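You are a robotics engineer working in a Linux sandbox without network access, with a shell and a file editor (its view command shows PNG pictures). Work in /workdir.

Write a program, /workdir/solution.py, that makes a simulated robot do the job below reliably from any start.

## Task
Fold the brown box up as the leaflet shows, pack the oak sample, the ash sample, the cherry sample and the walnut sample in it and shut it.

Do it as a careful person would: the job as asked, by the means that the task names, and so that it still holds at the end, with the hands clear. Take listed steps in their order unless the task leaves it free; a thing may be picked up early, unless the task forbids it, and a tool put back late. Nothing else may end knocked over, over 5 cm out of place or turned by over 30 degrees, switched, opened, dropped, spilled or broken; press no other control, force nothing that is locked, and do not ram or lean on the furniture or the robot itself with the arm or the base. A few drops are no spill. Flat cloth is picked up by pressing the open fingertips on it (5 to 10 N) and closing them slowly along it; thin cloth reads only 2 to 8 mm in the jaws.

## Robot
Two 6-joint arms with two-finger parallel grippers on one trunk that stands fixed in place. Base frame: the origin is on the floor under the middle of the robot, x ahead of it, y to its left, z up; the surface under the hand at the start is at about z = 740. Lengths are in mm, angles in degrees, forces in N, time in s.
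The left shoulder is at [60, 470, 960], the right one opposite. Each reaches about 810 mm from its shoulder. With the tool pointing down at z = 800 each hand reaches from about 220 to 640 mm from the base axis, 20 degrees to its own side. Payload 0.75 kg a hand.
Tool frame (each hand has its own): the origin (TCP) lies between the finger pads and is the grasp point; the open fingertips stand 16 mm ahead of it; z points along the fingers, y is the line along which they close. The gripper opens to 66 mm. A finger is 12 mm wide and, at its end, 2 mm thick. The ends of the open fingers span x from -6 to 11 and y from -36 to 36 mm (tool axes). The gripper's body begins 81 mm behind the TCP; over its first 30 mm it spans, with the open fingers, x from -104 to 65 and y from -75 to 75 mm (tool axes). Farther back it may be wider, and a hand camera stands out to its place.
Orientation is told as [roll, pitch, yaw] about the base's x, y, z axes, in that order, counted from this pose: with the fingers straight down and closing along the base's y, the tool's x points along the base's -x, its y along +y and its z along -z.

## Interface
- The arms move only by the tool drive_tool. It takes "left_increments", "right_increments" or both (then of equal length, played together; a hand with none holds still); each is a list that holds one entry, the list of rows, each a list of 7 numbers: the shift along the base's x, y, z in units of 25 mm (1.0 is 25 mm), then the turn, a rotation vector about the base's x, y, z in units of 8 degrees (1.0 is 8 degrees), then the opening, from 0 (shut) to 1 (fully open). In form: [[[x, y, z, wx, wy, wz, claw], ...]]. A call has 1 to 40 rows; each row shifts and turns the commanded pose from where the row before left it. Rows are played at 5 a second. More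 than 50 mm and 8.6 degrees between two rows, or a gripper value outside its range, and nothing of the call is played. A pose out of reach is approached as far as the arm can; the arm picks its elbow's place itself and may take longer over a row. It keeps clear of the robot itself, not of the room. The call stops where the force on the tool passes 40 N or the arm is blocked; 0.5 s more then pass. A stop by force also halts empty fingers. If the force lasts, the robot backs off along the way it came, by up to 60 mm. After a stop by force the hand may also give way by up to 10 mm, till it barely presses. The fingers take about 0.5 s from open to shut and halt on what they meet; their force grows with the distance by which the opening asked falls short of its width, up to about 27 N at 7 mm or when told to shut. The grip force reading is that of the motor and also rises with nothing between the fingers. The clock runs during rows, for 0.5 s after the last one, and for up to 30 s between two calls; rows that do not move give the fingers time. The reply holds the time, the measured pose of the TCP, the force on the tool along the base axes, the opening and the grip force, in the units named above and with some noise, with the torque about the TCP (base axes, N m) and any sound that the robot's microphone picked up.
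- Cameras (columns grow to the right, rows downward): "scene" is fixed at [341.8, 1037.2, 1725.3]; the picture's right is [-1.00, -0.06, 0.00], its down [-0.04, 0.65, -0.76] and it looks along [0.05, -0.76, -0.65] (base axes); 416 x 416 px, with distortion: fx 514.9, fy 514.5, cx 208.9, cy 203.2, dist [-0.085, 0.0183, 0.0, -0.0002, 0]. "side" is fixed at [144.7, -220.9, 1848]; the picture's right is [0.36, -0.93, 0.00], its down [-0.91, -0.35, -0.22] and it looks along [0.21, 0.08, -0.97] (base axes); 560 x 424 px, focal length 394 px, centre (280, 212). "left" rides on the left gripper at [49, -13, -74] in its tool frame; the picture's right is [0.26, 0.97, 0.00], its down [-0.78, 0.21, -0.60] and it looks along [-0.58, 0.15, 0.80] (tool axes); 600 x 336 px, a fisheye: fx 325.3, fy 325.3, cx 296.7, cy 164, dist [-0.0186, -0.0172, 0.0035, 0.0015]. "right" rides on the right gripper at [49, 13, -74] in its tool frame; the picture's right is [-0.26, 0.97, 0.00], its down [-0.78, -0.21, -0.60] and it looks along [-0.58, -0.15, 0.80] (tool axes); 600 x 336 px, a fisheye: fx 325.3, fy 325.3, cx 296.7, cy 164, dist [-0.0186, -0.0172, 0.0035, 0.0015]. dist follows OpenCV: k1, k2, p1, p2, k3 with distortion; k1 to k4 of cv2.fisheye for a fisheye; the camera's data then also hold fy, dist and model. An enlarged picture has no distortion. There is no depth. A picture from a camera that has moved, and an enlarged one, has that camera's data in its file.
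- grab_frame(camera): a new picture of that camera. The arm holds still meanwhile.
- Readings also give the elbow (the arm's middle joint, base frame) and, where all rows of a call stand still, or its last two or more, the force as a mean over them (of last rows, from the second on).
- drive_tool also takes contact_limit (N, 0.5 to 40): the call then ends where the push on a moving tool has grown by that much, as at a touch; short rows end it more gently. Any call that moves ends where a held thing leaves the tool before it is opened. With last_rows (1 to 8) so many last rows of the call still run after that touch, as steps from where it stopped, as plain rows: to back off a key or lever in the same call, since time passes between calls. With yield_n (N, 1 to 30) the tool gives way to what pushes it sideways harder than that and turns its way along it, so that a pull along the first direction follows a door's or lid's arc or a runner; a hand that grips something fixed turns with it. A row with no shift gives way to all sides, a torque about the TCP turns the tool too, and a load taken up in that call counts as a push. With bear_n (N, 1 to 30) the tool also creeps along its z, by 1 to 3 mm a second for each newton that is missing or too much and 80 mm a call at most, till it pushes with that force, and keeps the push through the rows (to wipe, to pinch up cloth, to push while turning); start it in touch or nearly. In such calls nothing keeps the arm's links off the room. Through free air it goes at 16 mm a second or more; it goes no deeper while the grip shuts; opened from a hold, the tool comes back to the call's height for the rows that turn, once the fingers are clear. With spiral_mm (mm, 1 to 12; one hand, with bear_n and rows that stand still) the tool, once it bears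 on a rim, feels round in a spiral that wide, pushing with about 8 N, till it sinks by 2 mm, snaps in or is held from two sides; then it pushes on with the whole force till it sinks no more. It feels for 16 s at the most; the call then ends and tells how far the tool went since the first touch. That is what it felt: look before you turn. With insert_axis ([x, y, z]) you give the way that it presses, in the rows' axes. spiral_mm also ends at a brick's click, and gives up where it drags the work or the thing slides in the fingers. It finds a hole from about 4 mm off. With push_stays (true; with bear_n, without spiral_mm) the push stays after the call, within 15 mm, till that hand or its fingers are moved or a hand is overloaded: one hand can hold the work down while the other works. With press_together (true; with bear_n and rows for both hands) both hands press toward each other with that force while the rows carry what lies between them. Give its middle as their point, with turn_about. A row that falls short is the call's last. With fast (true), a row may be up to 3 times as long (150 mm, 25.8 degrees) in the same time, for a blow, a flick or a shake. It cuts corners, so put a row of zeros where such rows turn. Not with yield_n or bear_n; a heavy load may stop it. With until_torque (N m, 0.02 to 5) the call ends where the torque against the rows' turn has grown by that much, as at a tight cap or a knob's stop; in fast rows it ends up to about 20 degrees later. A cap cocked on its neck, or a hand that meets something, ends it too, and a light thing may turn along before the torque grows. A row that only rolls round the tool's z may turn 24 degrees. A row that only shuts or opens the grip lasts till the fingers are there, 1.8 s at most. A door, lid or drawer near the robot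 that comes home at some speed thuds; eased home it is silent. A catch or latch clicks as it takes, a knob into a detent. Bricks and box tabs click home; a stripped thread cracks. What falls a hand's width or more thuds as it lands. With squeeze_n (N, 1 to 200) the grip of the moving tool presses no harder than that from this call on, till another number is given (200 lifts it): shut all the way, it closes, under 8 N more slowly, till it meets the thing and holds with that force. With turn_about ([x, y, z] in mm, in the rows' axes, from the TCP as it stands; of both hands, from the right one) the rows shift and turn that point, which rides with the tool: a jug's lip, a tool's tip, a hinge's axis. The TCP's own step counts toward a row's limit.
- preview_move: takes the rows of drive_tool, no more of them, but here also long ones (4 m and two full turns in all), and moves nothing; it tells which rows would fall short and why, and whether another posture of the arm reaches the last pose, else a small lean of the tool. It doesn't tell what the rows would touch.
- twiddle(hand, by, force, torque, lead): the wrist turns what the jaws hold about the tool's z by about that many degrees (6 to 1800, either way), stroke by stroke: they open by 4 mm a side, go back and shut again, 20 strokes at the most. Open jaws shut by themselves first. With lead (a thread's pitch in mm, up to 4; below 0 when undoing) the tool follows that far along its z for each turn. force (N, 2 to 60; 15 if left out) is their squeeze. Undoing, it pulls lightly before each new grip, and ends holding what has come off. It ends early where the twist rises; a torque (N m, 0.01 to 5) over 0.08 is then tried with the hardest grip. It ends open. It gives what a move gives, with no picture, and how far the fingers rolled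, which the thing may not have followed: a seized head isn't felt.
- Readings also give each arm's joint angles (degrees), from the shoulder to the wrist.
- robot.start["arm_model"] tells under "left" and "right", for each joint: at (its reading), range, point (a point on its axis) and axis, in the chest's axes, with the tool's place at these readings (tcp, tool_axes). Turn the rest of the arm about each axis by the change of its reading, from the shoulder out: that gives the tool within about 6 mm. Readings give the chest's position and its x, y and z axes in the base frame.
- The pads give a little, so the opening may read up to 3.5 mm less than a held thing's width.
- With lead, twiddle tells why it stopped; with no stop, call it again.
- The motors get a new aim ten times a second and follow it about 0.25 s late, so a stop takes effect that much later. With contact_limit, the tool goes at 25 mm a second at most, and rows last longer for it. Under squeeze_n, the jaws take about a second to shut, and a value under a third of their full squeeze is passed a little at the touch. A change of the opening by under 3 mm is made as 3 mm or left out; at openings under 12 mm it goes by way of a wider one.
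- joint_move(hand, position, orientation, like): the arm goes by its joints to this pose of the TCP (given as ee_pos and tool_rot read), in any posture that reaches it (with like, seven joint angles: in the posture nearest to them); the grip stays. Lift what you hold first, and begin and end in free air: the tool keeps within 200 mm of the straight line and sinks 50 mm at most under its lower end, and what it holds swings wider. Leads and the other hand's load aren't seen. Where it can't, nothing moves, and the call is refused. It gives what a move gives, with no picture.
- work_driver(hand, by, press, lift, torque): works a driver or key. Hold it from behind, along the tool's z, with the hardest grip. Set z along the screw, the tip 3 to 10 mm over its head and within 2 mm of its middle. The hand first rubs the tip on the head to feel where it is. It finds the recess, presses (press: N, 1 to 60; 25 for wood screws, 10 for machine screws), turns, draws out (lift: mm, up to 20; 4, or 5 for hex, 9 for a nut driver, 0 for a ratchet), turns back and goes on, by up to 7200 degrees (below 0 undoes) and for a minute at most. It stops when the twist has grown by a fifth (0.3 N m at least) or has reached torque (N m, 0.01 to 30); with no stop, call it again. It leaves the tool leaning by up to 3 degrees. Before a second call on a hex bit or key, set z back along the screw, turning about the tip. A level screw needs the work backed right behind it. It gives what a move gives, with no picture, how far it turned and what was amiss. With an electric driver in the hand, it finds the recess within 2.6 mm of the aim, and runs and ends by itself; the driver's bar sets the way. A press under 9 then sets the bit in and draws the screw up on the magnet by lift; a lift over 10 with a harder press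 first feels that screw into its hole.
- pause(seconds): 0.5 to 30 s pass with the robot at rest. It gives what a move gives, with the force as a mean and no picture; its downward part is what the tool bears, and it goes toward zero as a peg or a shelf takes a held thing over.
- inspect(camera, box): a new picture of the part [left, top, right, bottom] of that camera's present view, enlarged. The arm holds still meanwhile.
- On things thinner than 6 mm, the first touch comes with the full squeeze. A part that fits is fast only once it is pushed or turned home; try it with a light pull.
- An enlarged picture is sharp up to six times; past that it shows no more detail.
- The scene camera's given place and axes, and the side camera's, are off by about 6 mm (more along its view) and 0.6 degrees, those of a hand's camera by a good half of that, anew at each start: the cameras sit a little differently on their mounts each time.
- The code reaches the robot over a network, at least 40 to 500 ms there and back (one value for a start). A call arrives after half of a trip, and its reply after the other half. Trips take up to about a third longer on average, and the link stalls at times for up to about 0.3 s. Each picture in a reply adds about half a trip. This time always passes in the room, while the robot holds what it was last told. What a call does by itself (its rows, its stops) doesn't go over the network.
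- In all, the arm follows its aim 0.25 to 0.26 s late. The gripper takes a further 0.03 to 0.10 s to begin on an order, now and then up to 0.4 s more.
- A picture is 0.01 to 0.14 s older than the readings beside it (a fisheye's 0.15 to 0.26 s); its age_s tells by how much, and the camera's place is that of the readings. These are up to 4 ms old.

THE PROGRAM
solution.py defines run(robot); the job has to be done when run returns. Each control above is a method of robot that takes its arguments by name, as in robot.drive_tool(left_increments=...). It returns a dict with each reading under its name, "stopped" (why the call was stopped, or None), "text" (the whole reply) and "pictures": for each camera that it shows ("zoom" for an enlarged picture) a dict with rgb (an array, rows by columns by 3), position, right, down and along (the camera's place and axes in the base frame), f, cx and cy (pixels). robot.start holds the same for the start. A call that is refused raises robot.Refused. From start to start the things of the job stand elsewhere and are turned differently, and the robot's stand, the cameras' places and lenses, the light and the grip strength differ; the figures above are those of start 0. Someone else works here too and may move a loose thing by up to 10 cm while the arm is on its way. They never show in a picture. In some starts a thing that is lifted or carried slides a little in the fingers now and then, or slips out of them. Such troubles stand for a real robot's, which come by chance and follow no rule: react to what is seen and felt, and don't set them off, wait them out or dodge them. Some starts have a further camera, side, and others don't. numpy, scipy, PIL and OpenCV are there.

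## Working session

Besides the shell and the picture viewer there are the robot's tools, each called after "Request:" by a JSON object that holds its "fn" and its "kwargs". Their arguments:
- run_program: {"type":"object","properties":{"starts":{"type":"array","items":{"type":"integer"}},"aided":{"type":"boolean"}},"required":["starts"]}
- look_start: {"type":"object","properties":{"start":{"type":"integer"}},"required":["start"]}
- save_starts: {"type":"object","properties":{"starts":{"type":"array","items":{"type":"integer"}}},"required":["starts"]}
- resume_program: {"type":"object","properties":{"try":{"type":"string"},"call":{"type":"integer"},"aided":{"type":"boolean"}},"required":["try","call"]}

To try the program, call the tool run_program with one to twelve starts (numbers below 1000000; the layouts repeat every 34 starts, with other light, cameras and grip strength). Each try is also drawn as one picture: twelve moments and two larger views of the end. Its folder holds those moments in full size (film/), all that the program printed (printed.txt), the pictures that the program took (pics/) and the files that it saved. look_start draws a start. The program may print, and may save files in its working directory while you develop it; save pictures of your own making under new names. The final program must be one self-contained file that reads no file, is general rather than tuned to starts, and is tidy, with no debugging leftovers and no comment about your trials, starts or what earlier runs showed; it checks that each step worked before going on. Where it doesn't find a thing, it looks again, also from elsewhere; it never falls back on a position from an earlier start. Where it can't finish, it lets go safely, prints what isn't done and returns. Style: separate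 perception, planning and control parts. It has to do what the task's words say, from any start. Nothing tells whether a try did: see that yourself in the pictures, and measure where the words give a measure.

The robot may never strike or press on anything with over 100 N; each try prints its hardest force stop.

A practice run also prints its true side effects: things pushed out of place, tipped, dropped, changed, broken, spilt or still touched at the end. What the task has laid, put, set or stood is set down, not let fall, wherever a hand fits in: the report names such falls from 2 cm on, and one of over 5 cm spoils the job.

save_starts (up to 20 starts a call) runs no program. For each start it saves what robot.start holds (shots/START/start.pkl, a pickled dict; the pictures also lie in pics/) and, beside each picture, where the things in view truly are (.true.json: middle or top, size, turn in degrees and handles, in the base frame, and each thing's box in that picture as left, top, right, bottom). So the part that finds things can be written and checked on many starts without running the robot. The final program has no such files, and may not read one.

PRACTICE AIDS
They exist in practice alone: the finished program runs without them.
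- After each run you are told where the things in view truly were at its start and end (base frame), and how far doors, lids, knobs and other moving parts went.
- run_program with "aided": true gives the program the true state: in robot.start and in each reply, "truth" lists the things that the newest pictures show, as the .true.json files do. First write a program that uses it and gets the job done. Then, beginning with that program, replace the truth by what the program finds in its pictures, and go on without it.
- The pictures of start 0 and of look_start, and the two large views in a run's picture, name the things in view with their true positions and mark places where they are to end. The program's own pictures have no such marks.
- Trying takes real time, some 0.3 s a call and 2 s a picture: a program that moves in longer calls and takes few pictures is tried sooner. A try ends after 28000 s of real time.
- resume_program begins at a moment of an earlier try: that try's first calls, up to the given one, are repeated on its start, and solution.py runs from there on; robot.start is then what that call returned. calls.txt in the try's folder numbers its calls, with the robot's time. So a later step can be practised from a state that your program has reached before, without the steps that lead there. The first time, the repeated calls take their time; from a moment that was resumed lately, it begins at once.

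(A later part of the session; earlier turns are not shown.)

```bash
cd /workdir; ls; wc -l src/*.py; cat src/60_job.py
```

```text
__pycache__
curl.sh
dry.sh
exp
exp_bak_1400
last.sh
log.sh
pics
runs
shots
show.sh
show2.sh
solution.py
solution_run74.py
solution_run87.py
solution_run90.py
src
src_bak_1600
src_bak_run58
src_bak_run59
src_bak_run65
src_bak_run73
src_bak_run74
src_bak_run77
src_bak_run85
src_bak_run87
src_bak_run90
src_bak_run93
start0
sum.sh
tr.sh
   21 src/00_head.py
  183 src/10_geometry.py
  316 src/20_vision.py
  108 src/30_samples.py
  419 src/40_planning.py
  208 src/50_control.py
  782 src/60_job.py
 2037 total


# ======================================================================================
# The job
# ======================================================================================

class Scout:
    """Moves the cameras about and keeps track of the box and the samples."""

    def __init__(self, rig):
        self.rig, self.survey = rig, rig.survey
        self.cameras = [name for name in ("scene", "side") if name in rig.robot.start["pictures"]]
        self.samples, self.chart, self.fixed = {}, None, None
        self.overviews = 0

    def arm_at(self, point):
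        return self.rig.arms["left" if point[1] > 0 else "right"]

    @property
    def fore(self):
        """The arm at the box's front."""
        return self.arm_at(-self.survey.box.R[:, 1])

    @property
    def aft(self):
        """The arm at the box's lid."""
        return self.arm_at(self.survey.box.R[:, 1])

    def look_at(self, points, distance, **turns):
        """Each hand takes a picture of the point on its side."""
        goals = {}
        for point in points:
            arm = self.arm_at(point)
            height = clearance(self.survey.box, self.survey.angles, point, point, 30) - 30
            goals[arm] = viewing(point, facing(arm.hand, point, **turns), distance + height)
        self.rig.travel(goals)
        return [self.rig.look(arm.hand) for arm in goals]

    def overview(self):
        """Pictures of both ends of the table, from other places each time, and from the fixed cameras."""
        views, aside = [], (0, 60, -60)[self.overviews % 3]
        self.overviews += 1
        for x, y, lean in ((540, 330 + aside, 0), (400, 480 - aside / 2, -15)):
            views += self.look_at([vec(x, y, TABLE_Z), vec(x, -y, TABLE_Z)], 330, lean=lean)
        return views + [self.rig.look(name) for name in self.cameras]

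    def ends(self):
        """Points near the two ends of the box, one for each hand to look at."""
        ends = sorted(self.survey.box @ [(0, 220, 0), (0, -110, 0)], key=lambda point: -point[1])
        return [np.clip(ends[0], (340, 150, 0), (400, 300, 1e3)), np.clip(ends[1], (340, -300, 0), (400, -150, 1e3))]

    def explore(self):
        """Finds the blank and the samples, and learns from the blank how far the arms' readings are off."""
        self.survey.forget()
        views = [self.rig.look(name) for name in self.cameras] + self.look_at(self.ends(), 300, lean=-15)
        self.survey.unsettle(25, 5, find_blank(views))
        misfits = sum(not self.survey.absorb(view) for view in views)
        for distance, lean, tilt, spin in ((260, 0, -20, -75), (260, 0, 20, 75), (280, -25, -25, 0)):
            for view in self.look_at(self.ends(), distance, lean=lean, tilt=tilt, spin=spin):
                misfits += not self.survey.absorb(view) or self.survey.missing(view) > ASKEW
                views.append(view)
        if misfits > 2:
            raise Trouble("the pictures of the blank do not agree")
        chart = Chart(views + self.overview(), self.survey)
        blocks = chart.blocks()
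        if len(blocks) < 4:
            raise Trouble("not all samples are to be seen")
        self.chart, self.samples = chart, chart.named(blocks[:4])
        movable = chart.covered(work_zone(self.survey.box, self.survey.box)[:-1] + self.outlines())
        bare = cv2.morphologyEx(np.uint8(chart.bare), cv2.MORPH_CLOSE, np.ones((5, 5))) > 0
        self.fixed = ~bare & (chart.room(movable) > 20)

    def outlines(self, but=None):
        return [pose @ SAMPLE_CORNERS for name, pose in self.samples.items() if name != but]

    def check_box(self, arm):
        """Makes sure that the box has not been moved, from where the hand is. Gives the picture."""
        view, survey = self.rig.look(arm.hand), self.survey
        if survey.missing(view) > ASKEW and distance(survey.seek([view, self.rig.look("scene")], survey.angles), survey.box) > 25:
            raise Trouble("the box has moved")
        return view

    def see_box(self, arm, surely=False):
        """Measures the box's place anew, from where the hand is. Gives the picture.

        From close by, too little of the outline may show; then the last place stands, unless it is needed surely.
        """
        view = self.check_box(arm)
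        if not self.survey.follow(view) and surely:
            raise Trouble("the box is not where it was")
        return view

    def find_box(self):
        """Measures the box's place with both hands, also where it has moved far or a part has sprung back."""
        survey, angles = self.survey, self.survey.angles
        shapes = lid_shapes(angles) if "back" in angles else FRONT_SHAPES if 13 < angles.get("front", 0) < 80 else []
        for lean in (-10, -22):
            views = self.look_at(self.ends(), 280, lean=lean)
            if shapes or max(survey.missing(view) for view in views) > ASKEW:
                survey.relocate(views + [self.rig.look("scene")], shapes)
            survey.unsettle(10, 3)
            if sum(survey.absorb(view) for view in views):
                return
        raise Trouble("the box is not to be seen")

    def stand_over(self):
        """Brings the fore hand's camera over the box, and the other hand away."""
        self.rig.travel({self.aft: standing_by(self.aft.hand)})
        self.rig.travel({self.fore: viewing(vec(0, 0, 0), upright(-Y), 300).placed(self.survey.box)})

    def look_inside(self):
        """Poses of the samples in the box."""
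        self.stand_over()
        view = self.see_box(self.fore)
        return samples_in_box(view, self.survey.camera(view), self.survey.box)

    def search(self):
        """Looks all over the table for the samples that are not packed yet."""
        blocks = Chart(self.overview(), self.survey).blocks(0.55)
        gaps = [[np.linalg.norm(block.p - pose.p) for block in blocks] for pose in self.samples.values()]
        names = list(self.samples)
        for i, j in zip(*linear_sum_assignment(np.square(gaps))):
            self.samples[names[i]] = blocks[j]

    def see_sample(self, name):
        """Hovers over a sample and measures its pose. Gives the arm that did."""
        for _ in range(4):
            guess = self.samples[name]
            arm = self.arm_at(guess.p)
            self.rig.travel({arm: sample_view(arm.hand, guess)})
            view = self.rig.look(arm.hand)
            others = [pose for other, pose in self.samples.items() if other != name]
            blocks = [block for block in Chart([view], self.survey).blocks(0.5)
                      if all(np.linalg.norm(block.p - other.p) > 35 for other in others)]
            block = min(blocks, key=lambda block: np.linalg.norm(block.p - guess.p), default=None)
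            pose = block and np.linalg.norm(block.p - guess.p) < 160 and fit_sample(view, self.survey.camera(view), block)
            if not pose:
                self.search()
                continue
            self.samples[name] = pose
            if np.linalg.norm(pose.p - guess.p) < 25 and abs(wrap(2 * (pose.yaw - guess.yaw))) < 50:
                return arm
        raise Trouble(f"the {name} sample is not to be seen")


class Packer:
    """Handles the samples."""

    SLOTS = [(x, y, CARD) for x in (31, -31) for y in (46, -32)]

    def __init__(self, rig, scout):
        self.rig, self.scout, self.survey = rig, scout, rig.survey
        self.filled, self.fallen = [], False

    def is_on(self, pose, slot, within):
        return np.linalg.norm(self.survey.box @ slot - pose.p) < within

    def slide(self, arm, name):
        """Slides a sample to where the hand can take it."""
        scout, box = self.scout, self.survey.box
        blocked = scout.fixed | scout.chart.covered(scout.outlines(name) + work_zone(box, box)[:-1])
        aims = slide_into_reach(scout.chart, arm.hand, scout.samples[name], blocked)
        if self.rig.slide({arm: aims}, 60):
            scout.samples[name] = scout.samples[name].shifted(aims[-1].tool.p - aims[0].tool.p)

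    def reach_for(self, name):
        """Hovers over a sample, having slid it into reach if need be. Gives the arm and its grip."""
        for _ in range(4):
            arm = self.scout.see_sample(name)
            aim = gripping_aim(arm.hand, self.scout.samples[name])
            if aim:
                return arm, aim
            self.slide(arm, name)
        raise Trouble(f"the {name} sample does not come into reach")

    def reach_in(self, name):
        """The arm and its grip for a sample that has fallen into the box, or None if there is none."""
        scout = self.scout
        for pose in scout.look_inside():
            if not any(self.is_on(pose, slot, 20) for slot in self.filled):
                aim = gripping_aim(scout.fore.hand, pose, NARROW)
                if not aim:
                    raise Trouble(f"the {name} sample has fallen where it cannot be gripped")
                scout.samples[name] = pose
                return scout.fore, aim
        self.rig.travel({scout.fore: standing_by(scout.fore.hand)})
        return None

    def take(self, name):
        """Grips a sample. Gives the arm."""
        rig = self.rig
        for _ in range(4):
            arm, aim = self.fallen and self.reach_in(name) or self.reach_for(name)
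            rig.travel({arm: aim.copy(shift=80 * Z)}, 80)
            rig.move(arm, aim.copy(shift=24 * Z), speed=1.5)
            rig.settle(arm)
            rig.move(arm, aim)
            if arm.astray < 8:
                rig.grip(arm, 0, squeeze_n=200)
                if arm.loaded:
                    return arm
                rig.grip(arm, OPENING)
            rig.lift(arm, 40)
        raise Trouble(f"the {name} sample cannot be gripped")

    def set_down(self, arm, aim):
        rig = self.rig
        rig.settle(arm, carrying=True)
        rig.move(arm, aim.copy(opening=0, shift=4 * Z), aim.copy(opening=0, push=-5 * Z), speed=0.7, carrying=True)
        if arm.astray > 12:
            raise Trouble("something is in the sample's way")
        if not arm.loaded:
            raise Slipped("a sample slipped from the fingers")
        rig.grip(arm, NARROW)
        rig.lift(arm, 55)

    def put(self, arm, name, place):
        """Sets the held sample down on the table."""
        aim = gripping_aim(arm.hand, place, 0)
        self.rig.travel({arm: aim.copy(shift=30 * Z)}, 38, carrying=True)
        self.set_down(arm, aim)
        self.scout.samples[name] = place

    def shift(self, name, carry):
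        """Takes a sample and has it carried somewhere. If that fails, the sample goes back to where it was."""
        for _ in range(4):
            arm = self.take(name)
            try:
                self.rig.move(arm, arm.aim.copy(shift=30 * Z), carrying=True, rest=0)
                return carry(arm, name)
            except Slipped:
                tool, survey = arm.tool, self.survey
                self.fallen = bool(survey.angles) and clearance(survey.box, survey.angles, tool.p, tool.p, 0) > 0
                if not self.fallen:
                    self.scout.samples[name] = on_table(*tool.p[:2], tool.yaw)
                self.rig.grip(arm, NARROW)
            except Trouble:
                if arm.loaded:
                    self.put(arm, name, self.scout.samples[name])
                raise
        raise Trouble(f"the {name} sample keeps slipping")

    def make_room(self):
        """Brings all samples within reach and out of the blank's way."""
        scout, chart, box = self.scout, self.scout.chart, self.survey.box
        zone = chart.covered(work_zone(box, working_place(box)))

        def park(arm, name):
            taken = scout.fixed | zone | chart.covered(scout.outlines(name))
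            self.put(arm, name, parking_place(chart, arm.hand, scout.samples[name], taken))

        for name in scout.samples:
            if not gripping_aim(scout.arm_at(scout.samples[name].p).hand, scout.samples[name]):
                self.reach_for(name)
            if chart.room(zone)[chart.covered([scout.samples[name] @ SAMPLE_CORNERS])].min() < 28:
                self.shift(name, park)

    def stow(self, arm, name):
        """Carries the held sample into the box and sets it down on the free place nearest to that arm's end."""
        rig, box = self.rig, self.survey.box
        end = np.sign((box.inverse() @ SHOULDER[arm.hand])[1])
        slot = max((slot for slot in self.SLOTS if slot not in self.filled), key=lambda slot: end * slot[1])
        aim = fingertip(slot + 8 * Z, leaning(upright(end * Y), end * Y, GRIP_LEAN), 0).placed(box)
        height = clearance(box, self.survey.angles, arm.tool.p, box @ slot, 85)
        entry = [aim.copy(shift=box.R @ vec(0, 170, height - 11))] if end > 0 else []
        entry.append(aim.copy(shift=70 * Z))
        rig.travel({arm: entry[0]}, 80, carrying=True)
        self.scout.check_box(arm)
        rig.move(arm, *entry[1:], aim.copy(shift=28 * Z), carrying=True)
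        self.set_down(arm, aim)
        self.filled.append(slot)
        self.fallen = False
        del self.scout.samples[name]
        rig.move(arm, *[aim.copy(opening=OPENING) for aim in reversed(entry)], speed=1.5)
        rig.travel({arm: standing_by(arm.hand)})

    def pack(self, name):
        if name in self.scout.samples:
            self.shift(name, self.stow)

    def count(self):
        """Counts the samples in the box. One that is not there after all is looked for on the table and packed."""
        scout = self.scout
        inside = scout.look_inside()
        if len(inside) < len(self.SLOTS):
            self.filled = [slot for slot in self.SLOTS if any(self.is_on(pose, slot, 30) for pose in inside)]
            blocks = Chart(scout.overview(), self.survey).blocks()[:len(self.SLOTS) - len(inside)]
            scout.samples = {f"{word} stray": block for word, block in zip(("first", "second", "third", "fourth"), blocks)}
            for name in list(scout.samples):
                self.pack(name)
            if len(inside) + len(blocks) < len(self.SLOTS):
                print(f"Only {len(inside) + len(blocks)} samples are to be seen, though each was set down in the box.")


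class Folder:
    """Folds the box. The fore hand works at its front, the aft hand at its lid; one holds while the other folds."""

    def __init__(self, rig, scout):
        self.rig, self.scout, self.survey = rig, scout, rig.survey
        self.angles, self.laid_out = self.survey.angles, False

< truncated lines 343-531 >
...        self.move(arm, fold.behind(66, effort=0), fold.behind(80, effort=0), fold.behind(93, effort=0.5), speed=0.7, rest=3)
            self.move(arm, fold.behind(70, effort=0), fold.behind(70, effort=0).copy(shift=35 * Z))
            self.confirm(fold.name, self.survey.crease_angle(self.rig.look(arm.hand), fold.name), 72)

    def curl_front(self):
        """Lifts the inner wall and bends the top's outer crease well over, while the front wall stays low."""
        rig, arm = self.rig, self.fore
        self.hold_floor()
        scoop = [fingertip(vec(0, y, z), at_front(35), OPENING, -Y, push)
                 for y, z, push in ((-204, 6, 0 * Z), (-204, 0, -3 * Z), (-191, 0, 3 * (Y - Z)))]
        if self.angles.get("top", 0) < 20:
            self.nip(arm, Fold("inner wall", vec(0, -148.5, 0), -Y, 48.1, 170, at_front(0), 12), 29, firm=8)
        else:
            self.travel(arm, scoop[0].copy(shift=70 * Z))
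        self.angles.update(front=13, top=60, inner=12)
        self.move(arm, *scoop, speed=0.6)
        self.move(arm, scooping_aim(5, 9, 8, 1), scooping_aim(20, 12, 10, 1.5), scooping_aim(36, 13, 10, 1.5), speed=0.6)
        self.move(arm, scooping_aim(22, 8, 6), scooping_aim(12, 4, 4), scooping_aim(10, 4, 4, gap=22))
        rig.lift(arm, 45)
        behind = leading_aim(14, 5, 5, 20, gap=12)
        self.move(arm, behind.copy(shift=45 * Z), behind, squeeze_n=200)
        rig.settle(arm)
        self.move(arm, leading_aim(14, 5, 5, 20, (1, 0)), leading_aim(25, 10, 9, 20, (2.5, 0)),
                  leading_aim(33, 18, 15, 20, (3, -1.5)), leading_aim(36, 30, 20, 30, (2.5, -1.5)), speed=0.5)
        self.move(arm, leading_aim(39, 44, 21, 40, (2, -1.5)), leading_aim(43, 56, 21, 50, (1.5, -2)), speed=0.5)
        self.move(arm, curling_aim(30, 58, 26, 4), curling_aim(18, 70, 26, 4), speed=0.5)
        self.move(arm, curling_aim(17, 88, 24, 4), speed=0.4)
        self.move(arm, curling_aim(15, 100, 22, 4), speed=0.4, rest=5)
        self.move(arm, curling_aim(15, 75, 16, 1), curling_aim(15, 58, 12, 0, gap=8), speed=0.6)
        rig.lift(arm, 75)
        self.confirm("top", self.survey.crease_angle(rig.look(arm.hand), "top"), 45)

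    def pinch_roll(self):
        """Squeezes the inner wall against the front wall, rocking the hand so that the tabs find their slots."""
        rig, arm = self.rig, self.fore
        for _ in range(3):
            self.move(arm, pinching_aim(11, 24, -7), speed=0.7, rest=0, squeeze_n=200)
            self.move(arm, pinching_aim(11, 0, -7), rest=2)
            self.move(arm, pinching_aim(12, 0, 9), speed=0.5, rest=2)
            if arm.width < 11:
                break
        self.move(arm, pinching_aim(12, 0, 8, 15), pinching_aim(11, 0, -7, 19), speed=0.5, rest=4)
        self.move(arm, pinching_aim(11, 0, -7), pinching_aim(11, 18, -7), speed=0.7)
        rig.grip(arm, 35)
        rig.lift(arm, 60)

    def see_front(self):
        """Measures the front wall's angle."""
        self.travel(self.fore, viewing(vec(0, -110, 30), at_front(0), 210))
        self.angles.update(self.survey.fitting([self.rig.look(self.fore.hand)], FRONT_SHAPES)[0])
        return self.angles["front"]

    def roll_front(self):
        """Raises the front wall and rolls the inner wall over the ears, into the box."""
        rig, arm = self.rig, self.fore
        self.hold_floor(25)
        if self.angles["front"] > 13 and self.see_front() > 80:
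            return
        low, self.angles["front"], rig.clicks = self.angles["front"], 45, 0
        first = raising_aim(low, 0, gap=14)
        self.travel(arm, first.copy(shift=vec(0, -25, 80)))
        self.move(arm, first.copy(shift=vec(0, -12, 18)), first.copy(shift=3 * Z))
        rig.settle(arm)
        for angles in ((13, 22, 32, 42), (52, 62), (70, 78), (86,)):
            self.move(arm, *[raising_aim(max(angle, low)) for angle in angles], speed=0.5)
        for way in ((56, 14, 0, 9, 43), (60, 15, 1), (75, 20, 5), (72, 36, 7),
                    (70, 50, 7), (70, 65, 6), (72, 80, 4), (74, 95, 3)):
            self.move(arm, folding_aim(*way), speed=0.5)
        self.pinch_roll()
        self.confirm("front", self.see_front(), 80)

    def lock_front(self):
        """Presses the roll down until both tabs have clicked into their slots."""
        rig, arm = self.rig, self.fore
        self.hold_floor(25)
        above = fingertip(vec(0, -86.5, 62), upright(-Y), OPENING)
        astride = pinching_aim(14, 50, 0).copy(shift=-10 * Y)
        for again in (False, True, True):
            if again:
                self.travel(arm, astride.copy(shift=56 * Z))
                self.move(arm, astride)
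                self.pinch_roll()
            self.travel(arm, above)
            rig.settle(arm)
            for press in (8, 16, 21, 25):
                self.move(arm, above.copy(shift=-9 * Z, push=-press * Z), rest=2)
                if np.linalg.norm(arm.force) > 28:
                    break
            rig.lift(arm, 40)
            if rig.clicks >= 2:
                break
        else:
            self.confirm("front", self.see_front(), 80)
            print("The front stands, but not both of its tabs were heard to click.")
        self.angles.update({name + tag: 89.5 for name in ("side", "front ear") for tag in "+-"})

    def fold_back_ear(self, side):
        self.hold_roll()
        self.fold_ear(self.aft, "back ear" + TAG[side], side, 1, 143)

    @property
    def gape(self):
        """How far the lid has come up from the table and over the box."""
        return self.angles.get("back", 0) + self.angles.get("lid", 0)

    def see_lid(self):
        """Measures the lid's angle and the box's place, with both hands off it. Gives the picture from above."""
        self.scout.stand_over()
        views = [self.rig.look(name) for name in (self.fore.hand, *self.scout.cameras)]
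        shapes = self.survey.fitting(views, lid_shapes(self.angles))
        self.angles.update(shapes[len(shapes) // 2])
        return self.scout.see_box(self.fore, True)

    def hold_inside(self, packed):
        """Holds the box down from above, out of the lid's way: by its floor, or by way of the samples."""
        self.hold(self.fore, pressing(vec(0, -32, SAMPLE[2]) if packed else vec(0, -45, 0), -Y, 10, 14))

    def hoist(self, top, stays):
        """Lifts the lid by the flap in the jaws, far enough for it to stay off the table."""
        arm = self.aft
        self.angles["back"] = stays
        self.move(arm, *[lifting_aim(angle) for angle in np.linspace(0, top, 8)], rest=15)
        self.move(arm, *[lifting_aim(angle) for angle in np.linspace(top, stays + 4, 5)], speed=1.3, rest=0)
        self.move(arm, lifting_aim(stays + 4, 50), lifting_aim(stays + 4, 50, 45))

    def swing(self, top, flip):
        """Gets two fingertips behind the raised lid and swings it up with the back wall."""
        start, bent = max(self.gape - 16, 0.36 * self.gape), self.angles["lid"]
        behind = 110 * Y if bent > BENT else 55 * opening_out(min(start + 8, 2.2 * start, 90))
        self.travel(self.aft, swinging_aim(start, flip, bent).copy(shift=behind))
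        self.move(self.aft, *[swinging_aim(angle, flip, bent) for angle in np.linspace(start, max(start, 62), 8)], speed=1.2)
        self.move(self.aft, *[swinging_aim(angle, flip, bent) for angle in np.linspace(max(start, 62), top, 14)])

    def raise_back(self):
        """Folds the back wall up against the ears, with the flap as a handle. Let go, it leans back half way."""
        rig, arm = self.rig, self.aft
        if self.gape < 12:
            rig.travel({arm: standing_by(arm.hand)})
            self.hold_lid()
            self.get_behind(arm, flap_fold(), 24, 60, 36)
            self.move(arm, lifting_aim(0), speed=0.6, rest=3, squeeze_n=200)
            self.hold_inside(packed=False)
            self.hoist(54, 18)
            self.confirm("back", self.survey.crease_angle(rig.look(arm.hand), "back", 40), 12)
        self.hold_inside(packed=False)
        self.swing(100, 1)
        rig.robot.pause(seconds=5)
        self.move(arm, *[swinging_aim(angle).copy(push=(0, 0, 0)) for angle in np.linspace(100, 25, 12)],
                  swinging_aim(25).copy(push=(0, 0, 0), shift=45 * opening_out(33)), speed=1.4)
        self.angles["back"] = 35
        self.withdraw(arm, 0, 70, 40)
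        self.see_lid()
        self.confirm("back", self.angles["back"], 24)
        rig.travel({self.fore: standing_by(self.fore.hand)})

    def crease_lid(self, fold, top, dwell, stays):
        """Folds a wing or the flap, with the lid laid back on the table."""
        self.hold_lid()
        self.fold_up(self.aft, fold, 24, top, dwell, stays)

    def lift_lid(self):
        """Takes the lid off the table again. The back wall's crease, bent before, has to go farther now to keep an angle."""
        rig, arm = self.rig, self.aft
        self.hold_lid()
        self.travel(arm, lifting_aim(0, 40, 70))
        self.scout.see_box(arm)
        self.move(arm, lifting_aim(0, 40))
        rig.settle(arm)
        rig.grip(arm, 0, squeeze_n=200)
        self.hold_inside(packed=True)
        self.hoist(68, 12)

    def lower_lid(self):
        """Swings the lid over the box until its wings are inside, and keeps it there."""
        bent = self.angles["lid"]
        middle = float(np.clip(102 + bent, 134, 149))
        if self.gape < 140:
            self.hold_roll()
        self.swing(middle, -1)
        self.withdraw(self.fore, 0, -80, 60)
        self.move(self.aft, *[swinging_aim(angle, -1, bent) for angle in np.linspace(middle, 155, 5)], speed=0.7)
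        self.angles.update(back=88, lid=67)
        if self.aft.astray > 9:
            raise Trouble("the lid's wings do not go in")

    def tuck_flap(self):
        """Takes the lid over, tucks its flap in behind the front wall and presses it home against a backstop."""
        rig, aft, fore = self.rig, self.aft, self.fore
        self.travel(fore, tucking_aim(25, 50, gap=25).copy(shift=vec(0, -70, 20)))
        self.move(fore, tucking_aim(25, 50, gap=25), tucking_aim(25, 50, gap=8))
        rig.settle(fore)
        self.move(fore, tucking_aim(25, 50), tucking_aim(22, 56), speed=0.7)
        if fore.astray > 12:
            raise Trouble("the fingers miss the flap")
        self.withdraw(aft, 0, 60, 10)
        self.move(aft, backstop_aim(112, 75), backstop_aim(108, 8), backstop_aim(95, 6), speed=1.3)
        rig.settle(aft)
        self.move(aft, backstop_aim(95, 0, 3), backstop_aim(95, 0, 14), speed=0.7)
        box = self.survey.box
        self.survey.unsettle(0, 0, box.shifted(box.R @ Y * ((box.inverse() @ (aft.tool @ aft.aim.at))[1] - 94.5)))
        self.move(fore, tucking_aim(21, 66), tucking_aim(19.5, 78), tucking_aim(19, 90), speed=0.6)
        fore.anchor()
        self.move(fore, tucking_aim(18, 103), speed=0.6)
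        self.move(fore, tucking_aim(13, 101, 26), speed=0.5)
        self.move(fore, tucking_aim(8, 95, 17), speed=0.5)
        self.move(fore, tucking_aim(6, 45, 12), tucking_aim(0, 0, 9).copy(push=-4 * Z), speed=0.6, rest=25)
        self.move(fore, tucking_aim(0, 0, 9, gap=5), tucking_aim(0, 0, 9, gap=70))
        self.move(aft, backstop_aim(95, 0), backstop_aim(110, 10), backstop_aim(130, 120), speed=1.5)

    def shut(self):
        if self.gape < 8:
            self.lift_lid()
        self.see_lid()
        self.confirm("back", self.gape, 4)
        if self.gape < 176:
            self.lower_lid()
            self.tuck_flap()
            self.see_lid()
        if self.gape < 176:
            raise Trouble("the lid does not stay shut")

    def check_wings(self):
        """A wing that has not gone in would stick out from under the shut lid."""
        view = self.see_lid()
        for name in ("wing+", "wing-"):
            self.confirm(name, self.survey.crease_angle(view, name), 60)


class Job:
    """The steps in their order, and what is done when one of them fails."""

    def __init__(self, robot):
        self.rig = Rig(robot)
        self.scout = Scout(self.rig)
        self.folder, self.packer = Folder(self.rig, self.scout), Packer(self.rig, self.scout)

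    def steps(self):
        folder, sides = self.folder, {"far": 1, "near": -1}
        return [("finding the box and the samples", self.scout.explore),
                ("making room", self.packer.make_room),
                ("laying the blank out", folder.lay_out),
                *[(f"raising the {word} side", partial(folder.raise_side, side)) for word, side in sides.items()],
                *[(f"folding the {word} front ear", partial(folder.fold_front_ear, side)) for word, side in sides.items()],
                ("righting the sides", folder.right_sides),
                ("curling the inner wall", folder.curl_front),
                ("rolling the front wall over", folder.roll_front),
                ("locking its tabs", folder.lock_front),
                *[(f"folding the {word} back ear", partial(folder.fold_back_ear, side)) for word, side in sides.items()],
                ("raising the back wall", folder.raise_back),
                *[(f"packing the {name} sample", partial(self.packer.pack, name)) for name in ("oak", "ash", "cherry", "walnut")],
                ("counting the samples", self.packer.count),
                *[(f"folding the {word} wing", partial(folder.crease_lid, wing_fold(side), 172, 4, 99))
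                  for word, side in sides.items()],
                ("folding the flap", partial(folder.crease_lid, flap_fold(), 108, 0, 56)),
                ("shutting the box", folder.shut),
                ("checking that its wings are in", folder.check_wings)]

    def stand_by(self):
        self.rig.travel({arm: standing_by(hand) for hand, arm in self.rig.arms.items()})

    def recover(self, slack):
        """Finds the things anew, and brings the box back if it has left the working place."""
        self.stand_by()
        if self.folder.laid_out:
            self.folder.lay_out(slack)
        elif self.scout.chart:
            self.scout.find_box()
            self.scout.search()

    def attempt(self, what, step):
        """Tries a step up to three times, also if no sense could be made of a picture. Tells whether it came off."""
        for again, slack in ((False, 12), (True, 12), (True, 3)):
            try:
                if again or self.folder.laid_out and not self.folder.in_place(26):
                    self.recover(slack)
                step()
                return True
            except (Trouble, ValueError) as trouble:
                print(f"While {what}: {trouble}.")
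                self.rig.let_go()
        with suppress(Trouble):
            self.stand_by()
        return False


def run(robot):
    job = Job(robot)
    steps = job.steps()
    for index, (what, step) in enumerate(steps):
        if not job.attempt(what, step):
            print("Not done: " + ", ".join(what for what, _ in steps[index:]) + ".")
            return
    print("The box is folded, packed and shut.")
```

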